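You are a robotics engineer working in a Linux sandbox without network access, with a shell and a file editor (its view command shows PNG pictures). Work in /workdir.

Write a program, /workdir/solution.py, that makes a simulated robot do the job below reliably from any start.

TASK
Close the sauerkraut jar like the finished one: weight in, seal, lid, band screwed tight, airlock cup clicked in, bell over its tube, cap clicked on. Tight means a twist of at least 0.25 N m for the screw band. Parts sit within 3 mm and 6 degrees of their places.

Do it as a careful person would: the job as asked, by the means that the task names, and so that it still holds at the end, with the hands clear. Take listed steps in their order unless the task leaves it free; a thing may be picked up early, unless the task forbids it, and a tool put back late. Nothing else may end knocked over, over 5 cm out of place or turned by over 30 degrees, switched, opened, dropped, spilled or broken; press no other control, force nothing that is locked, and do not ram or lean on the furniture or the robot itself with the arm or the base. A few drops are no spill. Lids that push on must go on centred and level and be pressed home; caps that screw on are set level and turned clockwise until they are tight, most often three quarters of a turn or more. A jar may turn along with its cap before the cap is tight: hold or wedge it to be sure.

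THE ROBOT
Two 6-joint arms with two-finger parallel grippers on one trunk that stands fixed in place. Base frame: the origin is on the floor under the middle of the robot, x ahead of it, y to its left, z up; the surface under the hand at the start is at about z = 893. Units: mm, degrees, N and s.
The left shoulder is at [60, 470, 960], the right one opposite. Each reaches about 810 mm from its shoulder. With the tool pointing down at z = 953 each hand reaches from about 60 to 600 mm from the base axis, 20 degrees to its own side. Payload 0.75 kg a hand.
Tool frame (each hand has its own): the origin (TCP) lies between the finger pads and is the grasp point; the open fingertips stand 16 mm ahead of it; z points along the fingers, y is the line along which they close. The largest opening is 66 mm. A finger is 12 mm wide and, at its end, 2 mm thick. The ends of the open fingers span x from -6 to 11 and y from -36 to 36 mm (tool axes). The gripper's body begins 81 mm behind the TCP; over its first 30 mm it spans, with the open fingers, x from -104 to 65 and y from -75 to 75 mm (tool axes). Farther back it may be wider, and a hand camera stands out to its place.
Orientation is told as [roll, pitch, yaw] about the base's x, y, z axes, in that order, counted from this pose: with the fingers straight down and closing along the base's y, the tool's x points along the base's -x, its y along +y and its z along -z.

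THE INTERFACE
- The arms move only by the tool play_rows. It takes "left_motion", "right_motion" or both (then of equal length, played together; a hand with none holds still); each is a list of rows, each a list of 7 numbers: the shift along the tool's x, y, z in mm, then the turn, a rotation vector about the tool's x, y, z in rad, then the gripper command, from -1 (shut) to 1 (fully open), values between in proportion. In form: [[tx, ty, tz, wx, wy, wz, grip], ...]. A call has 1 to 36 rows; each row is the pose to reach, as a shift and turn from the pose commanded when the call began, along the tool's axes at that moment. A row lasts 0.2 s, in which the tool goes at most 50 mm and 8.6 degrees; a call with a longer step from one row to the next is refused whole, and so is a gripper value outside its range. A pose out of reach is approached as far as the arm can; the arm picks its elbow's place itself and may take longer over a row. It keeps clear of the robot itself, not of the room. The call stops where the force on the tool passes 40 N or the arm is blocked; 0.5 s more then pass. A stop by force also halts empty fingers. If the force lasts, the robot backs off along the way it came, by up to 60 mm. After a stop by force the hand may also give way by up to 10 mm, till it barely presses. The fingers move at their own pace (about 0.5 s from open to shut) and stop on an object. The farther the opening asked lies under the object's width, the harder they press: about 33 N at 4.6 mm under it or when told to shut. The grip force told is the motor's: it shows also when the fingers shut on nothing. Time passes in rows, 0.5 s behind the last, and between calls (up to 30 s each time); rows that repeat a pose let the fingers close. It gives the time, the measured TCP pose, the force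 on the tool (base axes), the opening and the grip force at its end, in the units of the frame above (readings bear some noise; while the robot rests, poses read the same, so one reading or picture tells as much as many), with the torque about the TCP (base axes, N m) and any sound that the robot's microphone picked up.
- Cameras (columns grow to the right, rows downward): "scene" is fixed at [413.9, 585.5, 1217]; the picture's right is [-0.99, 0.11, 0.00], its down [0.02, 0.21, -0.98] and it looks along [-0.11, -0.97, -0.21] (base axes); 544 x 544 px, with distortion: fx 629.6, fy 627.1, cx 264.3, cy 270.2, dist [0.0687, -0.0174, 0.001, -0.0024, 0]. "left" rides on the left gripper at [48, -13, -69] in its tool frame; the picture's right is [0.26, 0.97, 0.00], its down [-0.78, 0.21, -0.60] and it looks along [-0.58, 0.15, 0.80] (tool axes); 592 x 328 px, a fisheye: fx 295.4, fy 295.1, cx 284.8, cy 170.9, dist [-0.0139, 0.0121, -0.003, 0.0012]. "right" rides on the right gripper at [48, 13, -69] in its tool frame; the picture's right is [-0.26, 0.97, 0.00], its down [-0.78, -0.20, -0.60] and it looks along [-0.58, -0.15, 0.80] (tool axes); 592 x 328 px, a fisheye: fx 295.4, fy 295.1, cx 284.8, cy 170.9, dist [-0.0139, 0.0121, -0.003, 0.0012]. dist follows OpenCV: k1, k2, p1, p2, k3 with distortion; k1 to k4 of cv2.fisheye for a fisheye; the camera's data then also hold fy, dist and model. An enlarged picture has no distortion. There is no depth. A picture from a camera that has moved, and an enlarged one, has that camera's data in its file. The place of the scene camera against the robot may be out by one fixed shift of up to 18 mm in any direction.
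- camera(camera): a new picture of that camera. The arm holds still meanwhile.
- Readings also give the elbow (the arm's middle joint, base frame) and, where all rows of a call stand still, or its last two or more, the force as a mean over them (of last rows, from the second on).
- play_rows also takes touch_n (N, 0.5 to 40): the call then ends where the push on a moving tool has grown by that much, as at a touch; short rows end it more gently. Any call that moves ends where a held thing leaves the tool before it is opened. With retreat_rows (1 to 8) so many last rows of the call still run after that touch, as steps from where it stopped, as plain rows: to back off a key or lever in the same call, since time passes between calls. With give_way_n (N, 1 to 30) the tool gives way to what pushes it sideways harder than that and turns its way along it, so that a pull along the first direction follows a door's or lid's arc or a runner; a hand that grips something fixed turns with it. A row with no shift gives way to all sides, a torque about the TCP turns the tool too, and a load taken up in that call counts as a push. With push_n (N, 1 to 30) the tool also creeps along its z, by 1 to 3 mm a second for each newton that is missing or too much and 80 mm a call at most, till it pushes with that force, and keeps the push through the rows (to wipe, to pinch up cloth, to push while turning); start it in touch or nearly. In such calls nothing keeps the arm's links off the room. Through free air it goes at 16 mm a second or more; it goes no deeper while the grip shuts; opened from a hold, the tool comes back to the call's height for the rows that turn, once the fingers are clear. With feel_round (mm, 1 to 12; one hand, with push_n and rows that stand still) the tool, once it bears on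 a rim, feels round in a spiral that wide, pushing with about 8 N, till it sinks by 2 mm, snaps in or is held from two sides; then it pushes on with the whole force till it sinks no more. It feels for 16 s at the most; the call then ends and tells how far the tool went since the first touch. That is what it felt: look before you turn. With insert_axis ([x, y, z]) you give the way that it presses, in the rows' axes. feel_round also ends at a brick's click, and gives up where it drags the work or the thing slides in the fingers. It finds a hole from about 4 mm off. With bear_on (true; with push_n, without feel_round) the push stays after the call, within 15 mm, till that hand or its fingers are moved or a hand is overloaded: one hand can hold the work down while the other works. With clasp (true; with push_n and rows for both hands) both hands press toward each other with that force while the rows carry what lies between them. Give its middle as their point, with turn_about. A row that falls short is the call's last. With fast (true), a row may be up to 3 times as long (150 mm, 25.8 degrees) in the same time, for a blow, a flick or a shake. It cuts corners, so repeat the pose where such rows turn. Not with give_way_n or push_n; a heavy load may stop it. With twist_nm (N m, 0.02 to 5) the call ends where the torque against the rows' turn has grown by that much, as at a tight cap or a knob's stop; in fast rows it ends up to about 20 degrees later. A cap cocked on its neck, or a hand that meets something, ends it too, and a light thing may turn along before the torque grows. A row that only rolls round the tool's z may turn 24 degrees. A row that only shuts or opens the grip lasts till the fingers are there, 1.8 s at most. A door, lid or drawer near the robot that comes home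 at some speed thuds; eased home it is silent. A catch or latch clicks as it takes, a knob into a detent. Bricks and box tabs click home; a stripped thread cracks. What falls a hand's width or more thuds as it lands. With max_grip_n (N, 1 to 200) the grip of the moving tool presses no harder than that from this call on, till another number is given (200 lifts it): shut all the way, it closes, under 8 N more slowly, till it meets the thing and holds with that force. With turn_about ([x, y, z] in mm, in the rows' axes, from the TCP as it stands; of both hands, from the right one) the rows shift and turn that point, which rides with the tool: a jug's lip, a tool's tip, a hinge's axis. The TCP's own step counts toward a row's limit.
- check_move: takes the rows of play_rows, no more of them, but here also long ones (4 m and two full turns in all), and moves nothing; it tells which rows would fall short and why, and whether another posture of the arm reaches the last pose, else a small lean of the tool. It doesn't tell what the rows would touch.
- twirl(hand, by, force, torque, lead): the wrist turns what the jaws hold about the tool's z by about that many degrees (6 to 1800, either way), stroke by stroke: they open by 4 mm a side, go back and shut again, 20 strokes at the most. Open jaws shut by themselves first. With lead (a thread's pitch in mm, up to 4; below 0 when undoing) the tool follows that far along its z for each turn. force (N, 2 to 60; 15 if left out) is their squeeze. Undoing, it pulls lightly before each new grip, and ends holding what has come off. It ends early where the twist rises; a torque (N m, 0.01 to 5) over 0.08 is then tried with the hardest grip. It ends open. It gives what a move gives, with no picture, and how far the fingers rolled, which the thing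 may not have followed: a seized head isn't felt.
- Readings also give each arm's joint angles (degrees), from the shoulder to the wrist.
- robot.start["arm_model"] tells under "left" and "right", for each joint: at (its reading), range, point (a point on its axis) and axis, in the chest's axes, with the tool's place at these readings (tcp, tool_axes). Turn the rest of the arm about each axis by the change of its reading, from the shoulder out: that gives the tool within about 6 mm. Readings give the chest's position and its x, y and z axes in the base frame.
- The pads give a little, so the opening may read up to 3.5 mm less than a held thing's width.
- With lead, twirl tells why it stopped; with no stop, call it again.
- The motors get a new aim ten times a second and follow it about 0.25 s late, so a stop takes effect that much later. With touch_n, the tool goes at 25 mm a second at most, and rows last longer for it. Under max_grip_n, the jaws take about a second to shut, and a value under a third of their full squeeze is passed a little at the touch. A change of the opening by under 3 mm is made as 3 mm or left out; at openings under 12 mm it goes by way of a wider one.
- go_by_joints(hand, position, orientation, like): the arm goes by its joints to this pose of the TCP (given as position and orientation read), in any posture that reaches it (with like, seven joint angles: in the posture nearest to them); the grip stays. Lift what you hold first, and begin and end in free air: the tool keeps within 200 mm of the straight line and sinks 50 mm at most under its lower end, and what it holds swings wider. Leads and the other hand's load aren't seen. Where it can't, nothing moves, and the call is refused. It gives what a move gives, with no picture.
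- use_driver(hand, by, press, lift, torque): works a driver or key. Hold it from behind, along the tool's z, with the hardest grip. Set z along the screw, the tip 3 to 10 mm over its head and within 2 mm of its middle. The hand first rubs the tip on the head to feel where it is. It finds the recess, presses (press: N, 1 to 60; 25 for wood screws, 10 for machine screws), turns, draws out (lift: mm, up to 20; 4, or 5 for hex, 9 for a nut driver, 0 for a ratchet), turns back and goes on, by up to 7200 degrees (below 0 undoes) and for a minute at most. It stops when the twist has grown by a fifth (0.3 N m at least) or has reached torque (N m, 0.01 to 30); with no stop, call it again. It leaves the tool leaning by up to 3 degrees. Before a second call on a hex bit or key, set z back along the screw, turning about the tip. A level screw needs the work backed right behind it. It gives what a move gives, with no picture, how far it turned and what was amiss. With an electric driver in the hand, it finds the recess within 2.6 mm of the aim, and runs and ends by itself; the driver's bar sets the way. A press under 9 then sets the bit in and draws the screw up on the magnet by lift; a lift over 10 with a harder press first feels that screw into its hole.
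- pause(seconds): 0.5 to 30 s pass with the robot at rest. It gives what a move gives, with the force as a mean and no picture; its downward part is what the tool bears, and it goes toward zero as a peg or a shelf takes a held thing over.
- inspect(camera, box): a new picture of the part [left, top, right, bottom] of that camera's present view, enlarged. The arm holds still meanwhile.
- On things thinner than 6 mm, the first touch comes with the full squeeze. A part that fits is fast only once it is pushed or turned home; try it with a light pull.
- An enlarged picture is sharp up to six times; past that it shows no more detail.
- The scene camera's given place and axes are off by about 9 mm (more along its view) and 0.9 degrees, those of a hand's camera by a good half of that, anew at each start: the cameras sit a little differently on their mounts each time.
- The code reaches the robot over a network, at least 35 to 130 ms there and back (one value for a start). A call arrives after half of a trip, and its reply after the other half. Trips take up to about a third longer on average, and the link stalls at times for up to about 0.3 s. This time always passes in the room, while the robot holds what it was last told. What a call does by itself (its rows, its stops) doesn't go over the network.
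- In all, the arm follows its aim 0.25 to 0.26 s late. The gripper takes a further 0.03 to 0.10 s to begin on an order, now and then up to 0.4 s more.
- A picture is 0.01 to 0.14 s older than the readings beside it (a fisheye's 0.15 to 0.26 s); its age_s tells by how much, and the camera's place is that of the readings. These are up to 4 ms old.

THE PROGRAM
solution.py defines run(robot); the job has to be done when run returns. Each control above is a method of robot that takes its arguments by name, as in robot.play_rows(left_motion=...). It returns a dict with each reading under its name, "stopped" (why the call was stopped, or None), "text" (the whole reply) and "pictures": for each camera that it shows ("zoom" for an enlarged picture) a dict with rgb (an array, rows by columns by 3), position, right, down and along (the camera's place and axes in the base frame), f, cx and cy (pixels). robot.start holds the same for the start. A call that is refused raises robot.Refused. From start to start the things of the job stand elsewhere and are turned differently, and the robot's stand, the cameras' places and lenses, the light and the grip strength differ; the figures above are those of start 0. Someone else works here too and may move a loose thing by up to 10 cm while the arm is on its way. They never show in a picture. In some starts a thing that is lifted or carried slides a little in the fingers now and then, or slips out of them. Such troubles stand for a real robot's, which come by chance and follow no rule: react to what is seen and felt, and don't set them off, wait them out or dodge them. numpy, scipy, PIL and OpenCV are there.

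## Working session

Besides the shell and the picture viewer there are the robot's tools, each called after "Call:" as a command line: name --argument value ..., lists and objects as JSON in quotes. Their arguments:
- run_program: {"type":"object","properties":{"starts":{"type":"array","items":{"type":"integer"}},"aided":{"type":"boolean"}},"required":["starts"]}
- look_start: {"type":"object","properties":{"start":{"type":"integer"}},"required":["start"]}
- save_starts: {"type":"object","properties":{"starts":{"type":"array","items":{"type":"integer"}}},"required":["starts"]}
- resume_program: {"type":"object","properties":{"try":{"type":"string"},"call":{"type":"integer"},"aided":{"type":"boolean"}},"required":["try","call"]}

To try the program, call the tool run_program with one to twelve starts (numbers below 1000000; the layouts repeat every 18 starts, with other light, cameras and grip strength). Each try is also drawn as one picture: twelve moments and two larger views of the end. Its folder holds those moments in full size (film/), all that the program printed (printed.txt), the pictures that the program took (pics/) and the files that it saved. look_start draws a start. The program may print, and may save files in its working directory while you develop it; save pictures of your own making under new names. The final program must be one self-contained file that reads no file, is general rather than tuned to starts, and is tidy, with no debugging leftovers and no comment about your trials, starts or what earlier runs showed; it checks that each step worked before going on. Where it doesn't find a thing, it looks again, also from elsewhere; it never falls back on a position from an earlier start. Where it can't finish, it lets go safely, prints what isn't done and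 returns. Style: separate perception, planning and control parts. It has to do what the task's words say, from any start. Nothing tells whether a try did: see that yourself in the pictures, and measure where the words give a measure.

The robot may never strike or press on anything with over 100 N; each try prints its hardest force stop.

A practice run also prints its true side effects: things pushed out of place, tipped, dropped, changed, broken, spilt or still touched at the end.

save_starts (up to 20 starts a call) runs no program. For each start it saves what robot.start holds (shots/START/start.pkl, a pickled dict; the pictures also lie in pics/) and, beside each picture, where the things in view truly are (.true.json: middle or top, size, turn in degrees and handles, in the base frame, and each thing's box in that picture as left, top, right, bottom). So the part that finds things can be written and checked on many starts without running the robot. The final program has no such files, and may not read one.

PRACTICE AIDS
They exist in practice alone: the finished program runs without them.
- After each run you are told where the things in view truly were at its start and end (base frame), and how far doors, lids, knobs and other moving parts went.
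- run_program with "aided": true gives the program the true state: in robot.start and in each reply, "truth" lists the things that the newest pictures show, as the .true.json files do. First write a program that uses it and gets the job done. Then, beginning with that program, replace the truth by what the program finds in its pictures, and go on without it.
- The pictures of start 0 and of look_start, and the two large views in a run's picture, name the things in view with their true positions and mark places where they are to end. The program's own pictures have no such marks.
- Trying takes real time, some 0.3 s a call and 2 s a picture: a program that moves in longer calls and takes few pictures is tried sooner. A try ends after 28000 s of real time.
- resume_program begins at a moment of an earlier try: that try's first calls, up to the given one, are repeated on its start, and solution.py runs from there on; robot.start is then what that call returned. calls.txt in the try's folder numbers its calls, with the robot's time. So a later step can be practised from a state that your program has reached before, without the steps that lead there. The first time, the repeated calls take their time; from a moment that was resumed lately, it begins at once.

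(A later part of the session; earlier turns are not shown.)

```bash
cd /workdir; cat src/e_control*
```

```text
# ================================================================ control

class Trouble(Exception):
    """A step did not go as planned."""


class Slack:
    """How far each joint stays behind its command: a sag, plus friction against its last motion."""
    FRICTION = np.array([0.2, 0.65, 0.5, 0.25, 0.33, 0.25])

    def __init__(self):
        self.state = np.c_[np.zeros(6), self.FRICTION]
        self.cov = np.array([np.diag([0.4, 0.3 * f]) ** 2 for f in self.FRICTION])

    def doubt(self, degrees):
        self.cov[:, 0, 0] += degrees ** 2

    def learn(self, lag, ways, moved):
        """Take in the lag after a move; only joints that slid tell anything."""
        for i in np.flatnonzero(ways * moved > 0.12):
            rate = np.array([1.0, ways[i]])
            gain = self.cov[i] @ rate / (rate @ self.cov[i] @ rate + 0.11 ** 2)
            self.state[i] += gain * (lag[i] - rate @ self.state[i])
            self.cov[i] -= np.outer(gain, rate @ self.cov[i])
        self.state[:, 1] = np.clip(self.state[:, 1], 0.3 * self.FRICTION, 2 * self.FRICTION)

    def lead(self, ways):
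        return self.state[:, 0] + ways * self.state[:, 1]


class Link:
    """The robot's controls, with a count of the snaps that its microphone has heard."""

    def __init__(self, robot):
        self.robot, self.start, self.snaps = robot, robot.start, 0

    def call(self, control, **arguments):
        try:
            reply = getattr(self.robot, control)(**arguments)
        except self.robot.Refused as refusal:
            raise Trouble("the robot refused a call: %s" % refusal) from refusal
        self.snaps += any(line.startswith("heard") and ("snap" in line or "click" in line) for line in reply["text"].splitlines())
        return reply


class Arm:
    """Moves one arm in true (calibrated) coordinates."""
    ROWS = 36
    STIFFNESS = np.array([43.0, 255.0, 230.0, 40.0, 55.0, 10.0])  # N m per radian

    def __init__(self, link, hand):
        self.link, self.hand, self.reply = link, hand, link.start
        self.kinematics = Kinematics(link.start, hand)
        self.camera = Camera(link.start, hand, self.kinematics)
        self.command, self.slack, self.adrift = read_pose(link.start, hand), Slack(), False
        self.opening, self.load, self.held, self.grasp = FULL_OPENING, None, None, None
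        self.side = 1 if hand == "left" else -1

    def reading(self, name):
        return self.reply[f"{self.hand}_{name}"]

    @property
    def angles(self):
        return self.kinematics.solve(read_pose(self.reply, self.hand))[0] + self.camera.offsets

    @property
    def pose(self):
        return self.kinematics.pose(self.angles)

    @property
    def width(self):
        return self.reading("grip_width")

    def send(self, poses, **options):
        """Play poses of the robot's own reckoning as rows. Returns why it stopped, or None."""
        grip = float(np.clip(2 * self.opening / FULL_OPENING - 1, -1, 1))
        for first in range(0, len(poses), self.ROWS):
            part, back = poses[first:first + self.ROWS], self.command.inverse()
            rows = [[*step.p.tolist(), *turn_of(step.R).tolist(), grip] for step in (back @ pose for pose in part)]
            self.reply = self.link.call("play_rows", **{self.hand + "_motion": rows}, **options)
            self.command = part[-1]
            if self.reply["stopped"]:
                # The robot's aim is now somewhere near the place it has got to; the next free move tells where.
                self.command, self.adrift = read_pose(self.reply, self.hand), True
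                return self.reply["stopped"]
        return None

    def follow(self, path, urge=0.0):
        """Go through a list of joint angles, leading each joint by its slack. Returns why it stopped, or None."""
        start = last = self.angles
        ways, turned_at, aims = np.zeros(6), start.copy(), []
        for angles in path:
            new = np.where(np.abs(angles - last) > 0.03, np.sign(angles - last), ways)
            turned_at = np.where(new != ways, last, turned_at)
            last = np.where(np.abs(angles - last) > 0.03, angles, last)
            ways = new
            aims.append(angles - self.camera.offsets + self.slack.lead(ways) + urge)
        lead = self.slack.lead(ways) + urge
        aims += [aims[-1], aims[-1], path[-1] - self.camera.offsets + self.slack.lead(0.3 * ways)]
        poses = [self.command]
        for aim in aims:
            poses += steps(poses[-1], self.kinematics.pose(aim), 45, 8)
        stopped = self.send(poses[1:])
        self.slack.doubt(min(0.3, 0.02 + 0.01 * np.abs(self.angles - start).max()))
        distance, angle = self.pose.gap(self.kinematics.pose(path[-1]))
        if not stopped and (distance > 25 or angle > 10):
            self.command, self.adrift = read_pose(self.reply, self.hand), True
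            return "off its course"
        if self.adrift and not stopped and not self.load and self.opening > self.width - 1:
            self.command = self.kinematics.pose(self.angles - self.camera.offsets + self.slack.lead(0.3 * ways))
            self.adrift = False
        elif not stopped and not self.adrift:
            self.slack.learn(path[-1] + lead - self.angles, ways, self.angles - turned_at)
        return stopped

    def slide(self, *goals, speed):
        """Go straight to each of these poses, by at most speed mm a row."""
        poses = [self.pose]
        for goal in goals:
            poses += steps(poses[-1], goal, speed, min(6, 0.6 * speed))
        return self.follow([self.kinematics.solve(pose)[0] for pose in poses[1:]])

    def settle(self, goal, point=FINGERTIPS, tolerance=0.7, tries=5, height=1.0):
        """Nudge the joints till a point of the tool is where the goal has it. Returns the miss (mm).

        A miss in height counts by the given share. A joint that sticks is urged on harder each time."""
        weights, urge = np.array([1, 1, height, 0.5, 0.5, 0.5]), np.zeros(6)
        for attempt in range(tries + 1):
            pose, before = self.pose, self.angles
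            miss = weights * np.r_[goal.apply(point) - pose.apply(point), np.degrees(turn_of(goal.R @ pose.R.T))]
            if attempt == tries or np.linalg.norm(miss[:3]) < tolerance and np.linalg.norm(miss[3:]) < 0.75:
                return float(np.linalg.norm(miss[:3]))
            change = joint_nudge(weights[:, None] * self.kinematics.rates(before, point), miss)
            urge *= urge * change > 0
            self.follow([before + change], urge)
            trace("nudge", *np.r_[change, urge, self.angles - before])
            stuck = (self.angles - before) * np.sign(change) < 0.06
            urge = np.clip(stuck * (urge + np.clip(change, -0.35, 0.35)), -0.7, 0.7)

    def bear(self, rest, force, point, rows=4):
        """From a command at rest, wind up the joints' springs so that a point of the tool bears with a force."""
        torques = np.degrees(self.kinematics.rates(self.angles, point)[:3].T @ force) / 1000
        start, goal = self.kinematics.solve(self.command)[0], self.kinematics.solve(rest)[0] + np.degrees(torques / self.STIFFNESS)
        rows = max(rows, int(np.abs(goal - start).max() / 3))
        return self.send([self.kinematics.pose(start + (goal - start) * k / rows) for k in range(1, rows + 1)])

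    def roll(self, degrees, step, lead=0.0, **options):
        """Turn the tool about itself, clockwise as seen from behind, and follow a thread with this lead (mm)."""
        turns = np.linspace(0, degrees, int(np.ceil(abs(degrees) / step)) + 1)[1:]
        return self.send([self.command @ Pose((0, 0, lead * by / 360), spin(UP, by)) for by in turns], **options)

    def grip(self, opening, **options):
        self.opening = opening
        self.send([self.command] * 2, **options)

    def look(self, points):
        """An enlarged picture of the space round these points."""
        picture = self.link.call("inspect", camera=self.hand, box=self.camera.box(self.pose, points))["pictures"]["zoom"]
        return self.camera.view(picture, self.width, self.load)

    def look_at(self, body, margin):
        return self.look(body.middle() + (body.hull() - body.middle()) * (1.1 + margin / body.radius))

    def look_round(self):
        """The camera's whole picture."""
        picture = self.link.call("camera", camera=self.hand)["pictures"][self.hand]
        view = self.camera.view(picture, self.width, self.load, WideView)
        cast = view.cast()
        if cast is not None:
            self.camera.casts.append(cast)
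            view.white = self.camera.white()
        return view


def steps(start, goal, shift, angle):
    """Evenly spaced poses from one pose to another, the first left out."""
    distance, turned = start.gap(goal)
    count = int(max(1, np.ceil(distance / shift), np.ceil(turned / angle)))
    return [start.toward(goal, k / count) for k in range(1, count + 1)]


def joint_nudge(rates, miss):
    """Small joint changes that take out a miss, by as few joints as will do: each one that moves adds its own error."""
    best = (miss @ miss, np.zeros(6))
    for code in range(1, 64):
        used = [i for i in range(6) if code >> i & 1]
        change = np.zeros(6)
        change[used] = np.linalg.solve(rates[:, used].T @ rates[:, used] + 0.05 * np.eye(len(used)), rates[:, used].T @ miss)
        cost = np.sum((rates @ change - miss) ** 2) + 0.08 ** 2 * np.sum(rates[:, used] ** 2)
        if cost < best[0]:
            best = (cost, change)
    return best[1]
```

```bash
cd /workdir; cat src/f_task*
```

```text
# ================================================================ the job

def trace(*words):
    pass


def show(view, fit, others, label):
    pass


class Hands:
    """The two arms at work on the scene: finding, taking and moving things."""
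    TABLE = 893.0

    def __init__(self, robot):
        self.link = Link(robot)
        self.arms = [Arm(self.link, hand) for hand in ("left", "right")]
        self.scene = Scene([arm.camera for arm in self.arms], self.TABLE)
        self.space, self.bodies = Space(self.scene), self.scene.bodies
        self.last_seen = {}

    # ------------------------------------------------------------ getting about

    def check_move(self, arm, stopped):
        """Deal with a move that ended early."""
        if stopped and arm.load:
            arm.grip(arm.opening)
            self.check_grip(arm)
        if stopped:
            raise Trouble("the %s arm was %s" % (arm.hand, stopped))

    def check_grip(self, arm):
        """If the load is gone from the fingers, it has to be looked for under them, on the jar or on the table."""
        if arm.width < 0.5 * arm.grasp.hold.width:
            fallen, arm.load = arm.load.carried(arm.pose), None
            self.lose(arm.held, fallen)
            if "jar" in self.bodies and np.hypot(*(fallen.base - self.bodies["jar"].base)[:2]) < 40:
                self.scene.add_to_jar(arm.held, RESTS[arm.held])
            arm.grip(FULL_OPENING, max_grip_n=200)
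            raise Trouble("the %s slipped out of the fingers" % arm.held)

    def travel(self, arm, goal):
        route = plan_route(self.space, arm.kinematics, arm.angles, arm.kinematics.solve(goal)[0], arm.width, arm.load)
        if route is None:
            raise Trouble("there is no free way for the %s arm" % arm.hand)
        self.check_move(arm, arm.follow(route))

    def slide(self, arm, *goals, speed):
        self.check_move(arm, arm.slide(*goals, speed=speed))

    def park(self, arm):
        home = Pose(arm.kinematics.shoulder + (170, -70 * arm.side, 200), tool_axes(-20 * arm.side, 0))
        if arm.pose.gap(home)[0] > 30:
            self.travel(arm, home)

    def take_over(self, arm):
        """Clear the other arm out of this one's way."""
        for other in self.arms:
            if other is not arm:
                self.park(other)

    # ------------------------------------------------------------ finding things

    def survey(self):
        """Find all things, get to know the arms' errors on them, and map the rest of the table."""
        views = [view for arm in self.arms for view in self.tour(arm, measuring=True)]
        views = [view.camera.locate(view) for view in views]
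        for name in PATCHES:
            if name not in self.bodies and not self.examine(name, views) and name in (*SEATS, "jar"):
                self.search(name)
        self.space.set_map(map_table(views, Space.CELLS, Space.HEIGHTS, self.scene.table, list(self.bodies.values())))

    def tour(self, arm, measuring=False):
        """Wide views of the table from above."""
        self.take_over(arm)
        views = []
        for pose in survey_poses(arm):
            self.travel(arm, pose)
            views.append(arm.look_round())
            if measuring:
                self.calibrate_mount(arm, views[-1])
                for name in PATCHES:
                    if name != "cup":
                        self.sight(arm, name, [view.camera.locate(view) for view in views])
        return views

    def calibrate_mount(self, arm, view):
        """Find where the camera sits from the fingertips, if they stand out against what is behind them."""
        behind = view.read(view.likeness("table"), view.tool.apply([[(3, y, 26) for y in range(-20, 21, 5)]]))
        if arm.camera.mount_support < 0.8 and behind.mean() > 0.5:
            shots = []
            for opening in (18.0, 42.0, FULL_OPENING):
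                arm.grip(opening)
                tips = np.concatenate(both_fingers(box_points((-16, 16), (0, 14), (8, 16)), opening))
                shots.append((arm.look(arm.pose.apply(tips)), arm.width))
            mount, support = fit_mount(shots, arm.camera.nominal)
            trace("mount", arm.hand, mount.p - arm.camera.nominal.p, support)
            if support > max(0.45, arm.camera.mount_support):
                arm.camera.fitted, arm.camera.mount_support = mount, support

    def sight(self, arm, name, views):
        """Measure a standing thing that the last of these wide views shows."""
        scene, leeway = self.scene, self.scene.leeway(arm.camera)
        guesses = [self.bodies[name]] if name in self.bodies else [
            Body(SHAPES[name], (*place[:2], scene.table)) for place in scene.candidates(views, name, Space.CELLS)[:2]]
        for guess in guesses:
            if scene.in_sight(views[-1], name, guess) and (name not in ("stand", "finished jar") or name not in self.bodies):
                view = arm.look_at(guess, leeway)
                fit = scene.measure(view, name, guess, leeway + 5)
                trace("sight", arm.hand, name, fit.base, fit.support, fit.score, fit.seen, scene.on_table(view, fit))
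                if scene.on_table(view, fit):
                    scene.record(name, view, fit)
                    return

    def examine(self, name, views):
        """Look closely at the places where these wide views suggest a thing; True once it is found."""
        for place in self.scene.candidates(views, name, Space.CELLS)[:4]:
            for arm, pose in plan_overlooks(self.space, self.arms, place)[:2]:
                self.take_over(arm)
                self.travel(arm, pose)
                view = arm.look_at(Body(self.scene.shapes[name], (*place[:2], self.scene.table)), 35)
                fit = self.scene.identify(view, name, place)
                trace("examine", arm.hand, name, place, fit.base, fit.axis, fit.support, fit.score, fit.seen)
                if self.scene.on_table(view, fit):
                    self.scene.record(name, view, fit)
                    return True
        return False

    def lose(self, name, body):
        self.scene.forget(name)
        self.last_seen[name] = body.middle()

    def search(self, name):
        """Make sure that a thing's place is known: look round where it was last, then over the whole table."""
        if name in self.bodies:
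            return
        if name in self.last_seen:
            views = []
            for arm, pose in plan_overlooks(self.space, self.arms, np.r_[self.last_seen[name][:2], self.scene.table + 20])[:2]:
                self.take_over(arm)
                self.travel(arm, pose)
                views.append(arm.look_round())
            if self.examine(name, views):
                return
        if not self.examine(name, [view for arm in self.arms for view in self.tour(arm)]):
            raise Trouble("the %s is nowhere to be seen" % name)

    def aim(self, arm, name, spread=3.0, before=None):
        """Where a thing lies as this arm sees it now; before is where it saw it from near by."""
        known = self.bodies[name]
        guess = (before or known).upper_part()
        for margin in (spread, 30):
            view = arm.look_at(guess, margin)
            fit = self.scene.measure(view, name, guess, margin)
            trace("aim", name, fit.pivot() - guess.pivot(), "tilt", angle_between(fit.axis, guess.axis),
                  "sup", fit.support, fit.score, fit.seen, np.sqrt(np.diag(fit.cov)[:3]))
            if fit.good(0.45 if margin < 30 else 0.55) and abs(fit.pivot()[2] - guess.pivot()[2]) < 8:
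                self.scene.record(name, view, fit)
                if np.linalg.norm(self.bodies[name].pivot() - known.pivot()) > 15:
                    raise Trouble("the %s has been moved" % name)
                return self.scene.local(before or self.bodies[name], view, fit)
        view = arm.look_round()
        trace("presence", name, presence(view, known, self.scene.hiders(view, name, known)))
        if presence(view, known, self.scene.hiders(view, name, known)) < 0.45:
            self.lose(name, known)
            raise Trouble("the %s is not where it was" % name)
        return before or known

    def check_load(self, arm, trust=0.0):
        """Measure how the part sits in the fingers; True if it has shifted there."""
        self.check_grip(arm)
        view = arm.look_at(arm.load.carried(arm.pose), 8)
        guess, fit = arm.load.carried(view.tool), find_load(view, trust)
        trace("load", arm.held, view.tool.R.T @ (fit.middle() - guess.middle()), "turned", angle_between(fit.axis, guess.axis),
              "sup", fit.support, fit.score, fit.seen, "w", arm.width)
        if fit.good():
            arm.load = fit.carried(view.tool.inverse())
        return fit.good() and apart(fit, guess)

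    # ------------------------------------------------------------ taking and putting down

    def pick(self, name, grasp):
        arm, hold = grasp.arm, grasp.hold
        self.take_over(arm)
        arm.grip(FULL_OPENING, max_grip_n=200)
        self.travel(arm, stand_off(grasp.pose(self.bodies[name])))
        body = self.aim(arm, name, 8)
        arm.opening = max(hold.opening, CLOSE_OPENING)
        self.slide(arm, stand_off(grasp.pose(body), CLOSE_OFF), speed=12)
        body = self.aim(arm, name)
        pose = grasp.pose(body)
        arm.grip(hold.opening)
        arm.settle(stand_off(pose, CLOSE_OFF), tolerance=1.0)
        self.slide(arm, pose, speed=5)
        miss = arm.settle(pose)
        arm.grip(0, max_grip_n=hold.squeeze)
        trace("grip", miss, arm.width, arm.reading("finger_force"))
        if miss > 4 or not hold.width - 5.5 < arm.width < hold.width + 3:
            self.let_go(arm, hold.opening)
            raise Trouble("the fingers did not get hold of the %s" % name)
        arm.load, arm.held, arm.grasp = body.carried(arm.pose.inverse()), name, grasp
        self.scene.forget(name)
        self.slide(arm, arm.pose.shifted((35 if self.scene.perched(body) else 20) * UP), speed=8)
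        self.check_load(arm, trust=0.5)

    def let_go(self, arm, opening, rise=0.0):
        """Open the fingers a little, rise by some millimetres, draw back, and open them fully."""
        pose, arm.load = arm.pose.shifted(rise * UP), None
        arm.grip(min(opening, FULL_OPENING))
        if rise and arm.width < arm.opening - 2:
            arm.grip(arm.opening)
        if rise and arm.width < arm.opening - 2:
            trace("wedged", arm.width, arm.opening)
            arm.grip(arm.width - 3)
        self.slide(arm, pose, stand_off(pose), speed=8)
        arm.grip(FULL_OPENING, max_grip_n=200)

    def put_down(self, arm, pose):
        """Lay the load on the table, with the tool near this pose."""
        self.travel(arm, plan_rest(self.space, arm, pose).shifted(20 * UP))
        self.check_load(arm)
        rest = plan_rest(self.space, arm, pose)
        self.slide(arm, rest, speed=5)
        arm.settle(rest, arm.load.middle(), tolerance=1.0, tries=2)
        self.bodies[arm.held] = at_rest(arm.load.carried(rest), self.scene.table)
        self.let_go(arm, arm.grasp.hold.opening)

    def set_aside(self, arm):
        """Put the load, if there is one, down at a free place."""
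        if arm.load:
            landings = plan_landings(self.space, arm.held, arm.grasp)
            self.put_down(arm, landings[0][2] if landings else arm.grasp.pose(arm.grasp.body))


class Job(Hands):
    """The steps of closing the jar."""
    TRIES = 8
    TIGHT, PITCH = 0.35, 3.5
    RELEASE = 8.0

    def __init__(self, robot):
        super().__init__(robot)
        self.snaps, self.misses, self.screwed = {}, {name: [] for name in SEATS}, 0.0

    def steps(self):
        return [("survey of the table", self.survey), ("weight in", self.put_on, "weight"),
                ("seal on", self.push_in, "seal"), ("lid on", self.push_in, "lid"),
                ("band screwed tight", self.screw_on), ("cup clicked in", self.click_on, "cup"),
                ("bell over the tube", self.put_on, "bell"), ("cap clicked on", self.click_on, "cap")]

    def work(self):
        """Do the steps in turn; returns the names of those that are not done."""
        undone = itertools.dropwhile(lambda step: self.persist(*step), self.steps())
        return [title for title, *_ in undone]

    def persist(self, title, step, *arguments):
        """Try a step till it works; a picture or a plan that makes no sense counts as a failed try."""
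        for _ in range(self.TRIES):
            try:
                step(*arguments)
                return True
            except (Trouble, ArithmeticError, LookupError, ValueError, cv2.error) as trouble:
                trace("caught", trouble)
                print("%s: %s" % (title, trouble))
        return False

    def clear_away(self):
        """Put down whatever is held and take both hands out of the way."""
        for arm in sorted(self.arms, key=lambda arm: arm.load is None):
            self.persist("putting down", self.set_aside, arm)
            self.persist("parking", self.park, arm)

    # ------------------------------------------------------------ setting parts on

    def put_on(self, name):
        """Set a part on the jar, unless it is there already, and see that it lies in its place."""
        self.search("jar")
        sights = self.sights_of_jar()
        if name not in self.scene.fitted:
            arm = next((arm for arm in self.arms if arm.load), None) or self.fetch(name)
            self.snaps[name] = self.link.snaps
            sights = itertools.chain([(arm, self.set_on(arm, name))], sights)
        self.check_seat(name, sights)

    def push_in(self, name):
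        """Set a snug part on, and push it down if it has not dropped into its seat by itself."""
        self.put_on(name)
        if self.scene.fitted[name] > SEATS[name] + 1.5:
            self.check_seat(name, itertools.chain([self.press(name, 20)], self.sights_of_jar()))
        if self.scene.fitted[name] > SEATS[name] + 2.5:
            raise Trouble("the %s does not go down" % name)

    def click_on(self, name):
        """Set a part on and press it, harder and harder till it snaps home."""
        if name not in self.scene.fitted or self.link.snaps == self.snaps.setdefault(name, self.link.snaps):
            self.put_on(name)
        if self.link.snaps == self.snaps[name]:
            self.press(name, 36)
        if self.link.snaps == self.snaps[name]:
            raise Trouble("the %s did not click" % name)
        self.scene.add_to_jar(name, SEATS[name])

    def fetch(self, name):
        """Get a part into a hand that can set it on the jar; an awkwardly placed one is shifted first."""
        self.search(name)
        grasps = plan_grasps(self.space, self.arms, name, True)
        if not grasps or grasps[0][0] > 32:
            for cost, grasp, pose in plan_stagings(self.space, self.arms, name)[:1]:
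                trace("staging", name, cost, grasps[:1] and grasps[0][0], grasp.arm.hand, angle_between(pose.R[:, 2], -UP), pose.p)
                if not grasps or cost + 6 < grasps[0][0]:
                    self.pick(name, grasp)
                    self.put_down(grasp.arm, pose)
                    self.aim(grasp.arm, name, 8)
                    grasps = plan_grasps(self.space, self.arms, name, True)
        if not grasps:
            raise Trouble("there is no way to take the %s" % name)
        cost, grasp = grasps[0]
        trace("grasp", name, cost, grasp.arm.hand, angle_between(grasp.relative.R[:, 2], -UP))
        self.pick(name, grasp)
        return grasp.arm

    def set_on(self, arm, name):
        """Lower the held part onto the jar and let it go there; returns the jar as the arm saw it last."""
        settings = plan_settings(self.space, arm.kinematics, arm.load, arm.pose.R, arm.width)
        if not settings:
            self.set_aside(arm)
            raise Trouble("the %s can't be brought to the jar in this grip" % name)
        axes = settings[0][1]
        self.take_over(arm)
        self.travel(arm, plan_lookout(self.space, arm, axes))
        jar = self.aim(arm, "jar", 8)
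        self.travel(arm, load_pose(arm.load, axes, jar.point(jar.height + 20)))
        self.check_load(arm)
        self.slide(arm, load_pose(arm.load, axes, jar.point(jar.height + 8)), speed=6)
        jar = self.aim(arm, "jar", before=jar)
        height, way = self.line_up(arm, axes, jar)
        self.slide(arm, *way, speed=3)
        arm.settle(way[-1], arm.load.base, tolerance=0.9 if name == "bell" else 1.5, tries=3, height=0.3)
        self.check_load(arm)
        held = arm.load.carried(arm.pose)
        offset = held.base - jar.point(height)
        trace("lowered", name, height, offset, held.tilt())
        if offset[2] > 3.5 or np.hypot(*offset[:2]) > (2.5 if name == "bell" else 5) or held.tilt() > 7:
            self.misses[name].append(offset)
            self.slide(arm, arm.pose.shifted((jar.point(jar.height + 28) - held.base)[2] * UP), speed=6)
            raise Trouble("the %s did not go straight down" % name)
        if height <= RESTS[name] + 1:
            self.slide(arm, arm.pose.shifted((jar.point(RESTS[name] - 2.5) - held.base)[2] * UP), speed=2)
        elif offset[2] < -2:
            self.slide(arm, arm.pose.shifted(-offset[2] * UP), speed=2)
        self.scene.add_to_jar(name, RESTS[name])
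        self.let_go(arm, arm.width + self.RELEASE, rise=12)
        return jar

    def line_up(self, arm, axes, jar):
        """Bring the load to the start of its way onto the jar; returns the height where that ends, and its poses."""
        for _ in range(4):
            height = release_height(jar, arm.load, axes, arm.width + self.RELEASE, RESTS[arm.held])
            entry = plan_entry(self.space, arm, axes, jar, height, self.misses[arm.held])
            if not entry:
                break
            first, *way = entry
            self.slide(arm, first, speed=4)
            arm.settle(first, arm.load.base, tolerance=0.5, height=1.0 if len(way) > 1 else 0.3)
            trace("lined up", arm.held, arm.pose.apply(arm.load.base) - first.apply(arm.load.base))
            if not self.check_load(arm):
                return height, way
        self.slide(arm, arm.pose.shifted(20 * UP), speed=6)
        raise Trouble("the %s has shifted in the fingers" % arm.held)

    def sights_of_jar(self):
        """Go to places that overlook the jar's top; at each, yield the arm and the jar as that sees it."""
        jar = self.bodies["jar"]
        for arm, pose in plan_overlooks(self.space, self.arms, jar.point(jar.height - 10))[:2]:
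            self.take_over(arm)
            self.travel(arm, pose)
            yield arm, self.aim(arm, "jar", 8)

    def check_seat(self, name, sights):
        """See that a part lies in its place on the jar. If no sight shows that, it counts as a loose thing again."""
        scene, best = self.scene, Fit(SHAPES[name], self.bodies["jar"].base)
        for arm, jar in sights:
            fit = scene.find_on_jar(arm.look_at(Body(SHAPES[name], jar.point(scene.fitted[name] + 2)), 10), name, jar)
            trace("seat", name, fit.base - jar.point(SEATS[name]), fit.tilt(), fit.support, fit.score, fit.seen)
            if seated(name, fit, jar):
                if name in SNUG:
                    scene.add_to_jar(name, max((fit.base - jar.base)[2], SEATS[name]))
                return
            best = max(best, fit, key=lambda entry: entry.score)
        scene.take_from_jar(name)
        if best.good(0.55):
            self.bodies[name] = Body(SHAPES[name], best.base, best.axis)
        else:
            self.lose(name, self.bodies["jar"])
        raise Trouble("the %s does not lie in its place" % name)

    # ------------------------------------------------------------ screwing

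    def screw_on(self):
        """Set the band on. Then one hand holds the jar by its neck while the other turns the band."""
        if self.screwed < 90:
            self.put_on("band")
        self.search("jar")
        plans = plan_screwing(self.space, self.arms)
        if not plans:
            raise Trouble("there is no place to screw the band on")
        cost, turner, holder, there, (axes, axes_there, height) = plans[0]
        trace("screwing", cost, turner.hand, there.base - self.bodies["jar"].base, angle_between(axes[:, 2], -UP), height)
        self.take_over(holder)
        self.travel(holder, stand_off(holding_pose(self.bodies["jar"], axes)))
        jar = self.aim(holder, "jar", 8)
        try:
            self.take_neck(holder, holding_pose(jar, axes))
            if height:
                self.carry_jar(holder, jar, holding_pose(there, axes_there), height)
            tool = holder.pose
            with self.space.supposing(holder=cylinder(tool.p, 110, 90, 300, -tool.R[:, 2])):
                self.travel(turner, turning_pose(turner.kinematics, self.bodies["jar"], RESTS["band"] + 35))
            self.turn_band(turner)
        finally:
            self.let_go(holder, FULL_OPENING)
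        self.scene.add_to_jar("band", SEATS["band"])

    def take_neck(self, arm, pose):
        self.slide(arm, pose, speed=8)
        arm.settle(pose, PAD, tolerance=1.0)
        arm.grip(0, max_grip_n=NECK_HOLD.squeeze)
        trace("neck", arm.width, arm.reading("finger_force"))
        if abs(arm.width - NECK_HOLD.width + 1) > 3.5:
            raise Trouble("the fingers did not get hold of the jar")

    def carry_jar(self, arm, jar, goal, height):
        """Carry the held jar low over the table, let it stand by itself, and take it again."""
        start = arm.pose
        carried = jar.carried(start.inverse())
        self.lose("jar", jar)
        first, last = carry_poses(start, goal, height)
        self.slide(arm, first, speed=6)
        arm.settle(first, PAD, tolerance=2.0)
        self.slide(arm, last, speed=12)
        self.slide(arm, goal, speed=4)
        arm.settle(goal, PAD, tolerance=1.0)
        self.bodies["jar"] = Body(jar.shapes, (*carried.carried(arm.pose).base[:2], self.scene.table))
        arm.grip(FULL_OPENING)
        self.take_neck(arm, holding_pose(self.bodies["jar"], goal.R))

    def turn_band(self, arm):
        """From above the band: take it and turn it, stroke by stroke, till it is tight."""
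        jar = self.aim(arm, "jar", 10)
        self.slide(arm, turning_pose(arm.kinematics, jar, RESTS["band"] + 22), speed=8)
        jar = self.aim(arm, "jar")
        pose, axis = turning_pose(arm.kinematics, jar, RESTS["band"]), np.array([0, 0, 16.0])
        arm.settle(pose.shifted(20 * UP), axis, tolerance=0.5)
        try:
            self.slide(arm, pose, speed=5)
            if arm.settle(pose, axis) > 4:
                raise Trouble("the fingers did not get down round the band")
            self.tighten(arm)
        finally:
            arm.grip(FULL_OPENING, max_grip_n=200)
            arm.slide(arm.pose.shifted(35 * UP), speed=8)
            self.park(arm)

    def tighten(self, arm):
        """Turn till the twist holds against a second, slow try."""
        stroke, resisted, limit = 0.0, False, self.screwed + 1100
        arm.grip(0, max_grip_n=30)
        while self.screwed < limit:
            if stroke > 2 * ROLL_LIMIT - 24:
                arm.grip(FULL_OPENING, max_grip_n=200)
                arm.roll(-stroke, 20)
                arm.grip(0, max_grip_n=30)
                stroke = 0.0
            if abs(arm.width - STANDING_HOLDS["band"].width + 1.5) > 3:
                raise Trouble("the fingers did not get hold of the band")
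            before = arm.angles[5]
            stopped = arm.roll(*((24, 2) if resisted else (min(2 * ROLL_LIMIT - stroke, 160), 6)), self.PITCH, twist_nm=self.TIGHT)
            gained = (before - arm.angles[5]) * arm.side
            self.screwed, stroke = self.screwed + gained, stroke + gained
            trace("turned", self.screwed, gained, stopped, arm.width, arm.reading("wrist_torque"), arm.pose.p)
            if stopped and resisted and gained < 10:
                break
            resisted = bool(stopped)
        if self.screwed < 200:
            arm.roll(-stroke - 10, 6, self.PITCH)
        if not 200 <= self.screwed < limit:
            self.screwed = 0.0
            raise Trouble("the band does not follow its thread")

    # ------------------------------------------------------------ pressing

    def press(self, name, limit):
        """Press on a part with the fingertips, with up to this force (N), or till it snaps.

        Returns the arm and the jar as that saw it."""
        plans = plan_pressing(self.space, self.arms)
        if not plans:
            raise Trouble("there is no way to press on the %s" % name)
        (_, arm, axes), jar, (height, opening) = plans[0], self.bodies["jar"], PRESSES[name]
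        trace("pressing", arm.hand, angle_between(axes[:, 2], -UP))
        tip, snaps = lowest_tip(axes), self.link.snaps
        self.take_over(arm)
        self.travel(arm, pressing_pose(axes, jar.point(jar.height + 22)))
        jar = self.aim(arm, "jar", 8)
        self.slide(arm, pressing_pose(axes, jar.point(jar.height + 5)), speed=8)
        jar = self.aim(arm, "jar", before=jar)
        over, touch = (pressing_pose(axes, jar.point(z)) for z in (jar.height + 5, self.scene.fitted[name] + height))
        arm.grip(opening, max_grip_n=200)
        arm.settle(over, tip, tolerance=0.5)
        self.slide(arm, touch, speed=3)
        arm.settle(touch, tip, tolerance=1.0, tries=2)
        rest, stopped = arm.command, None
        for force in range(4, limit + 1, 4):
            stopped = arm.bear(rest, -force * UP, tip)
            drift = arm.pose.apply(tip) - touch.apply(tip)
            trace("press", name, force, drift, arm.reading("contact_force"), stopped)
            if stopped or self.link.snaps > snaps or np.hypot(*drift[:2]) > 8:
                break
        if not stopped:
            arm.bear(rest, 0 * UP, tip)
        self.slide(arm, over.shifted(18 * UP), speed=6)
        arm.grip(FULL_OPENING)
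        return arm, jar


def run(robot):
    job = Job(robot)
    undone = job.work()
    job.clear_away()
    print("Not done: " + ", ".join(undone) if undone else "The jar is closed.")
```

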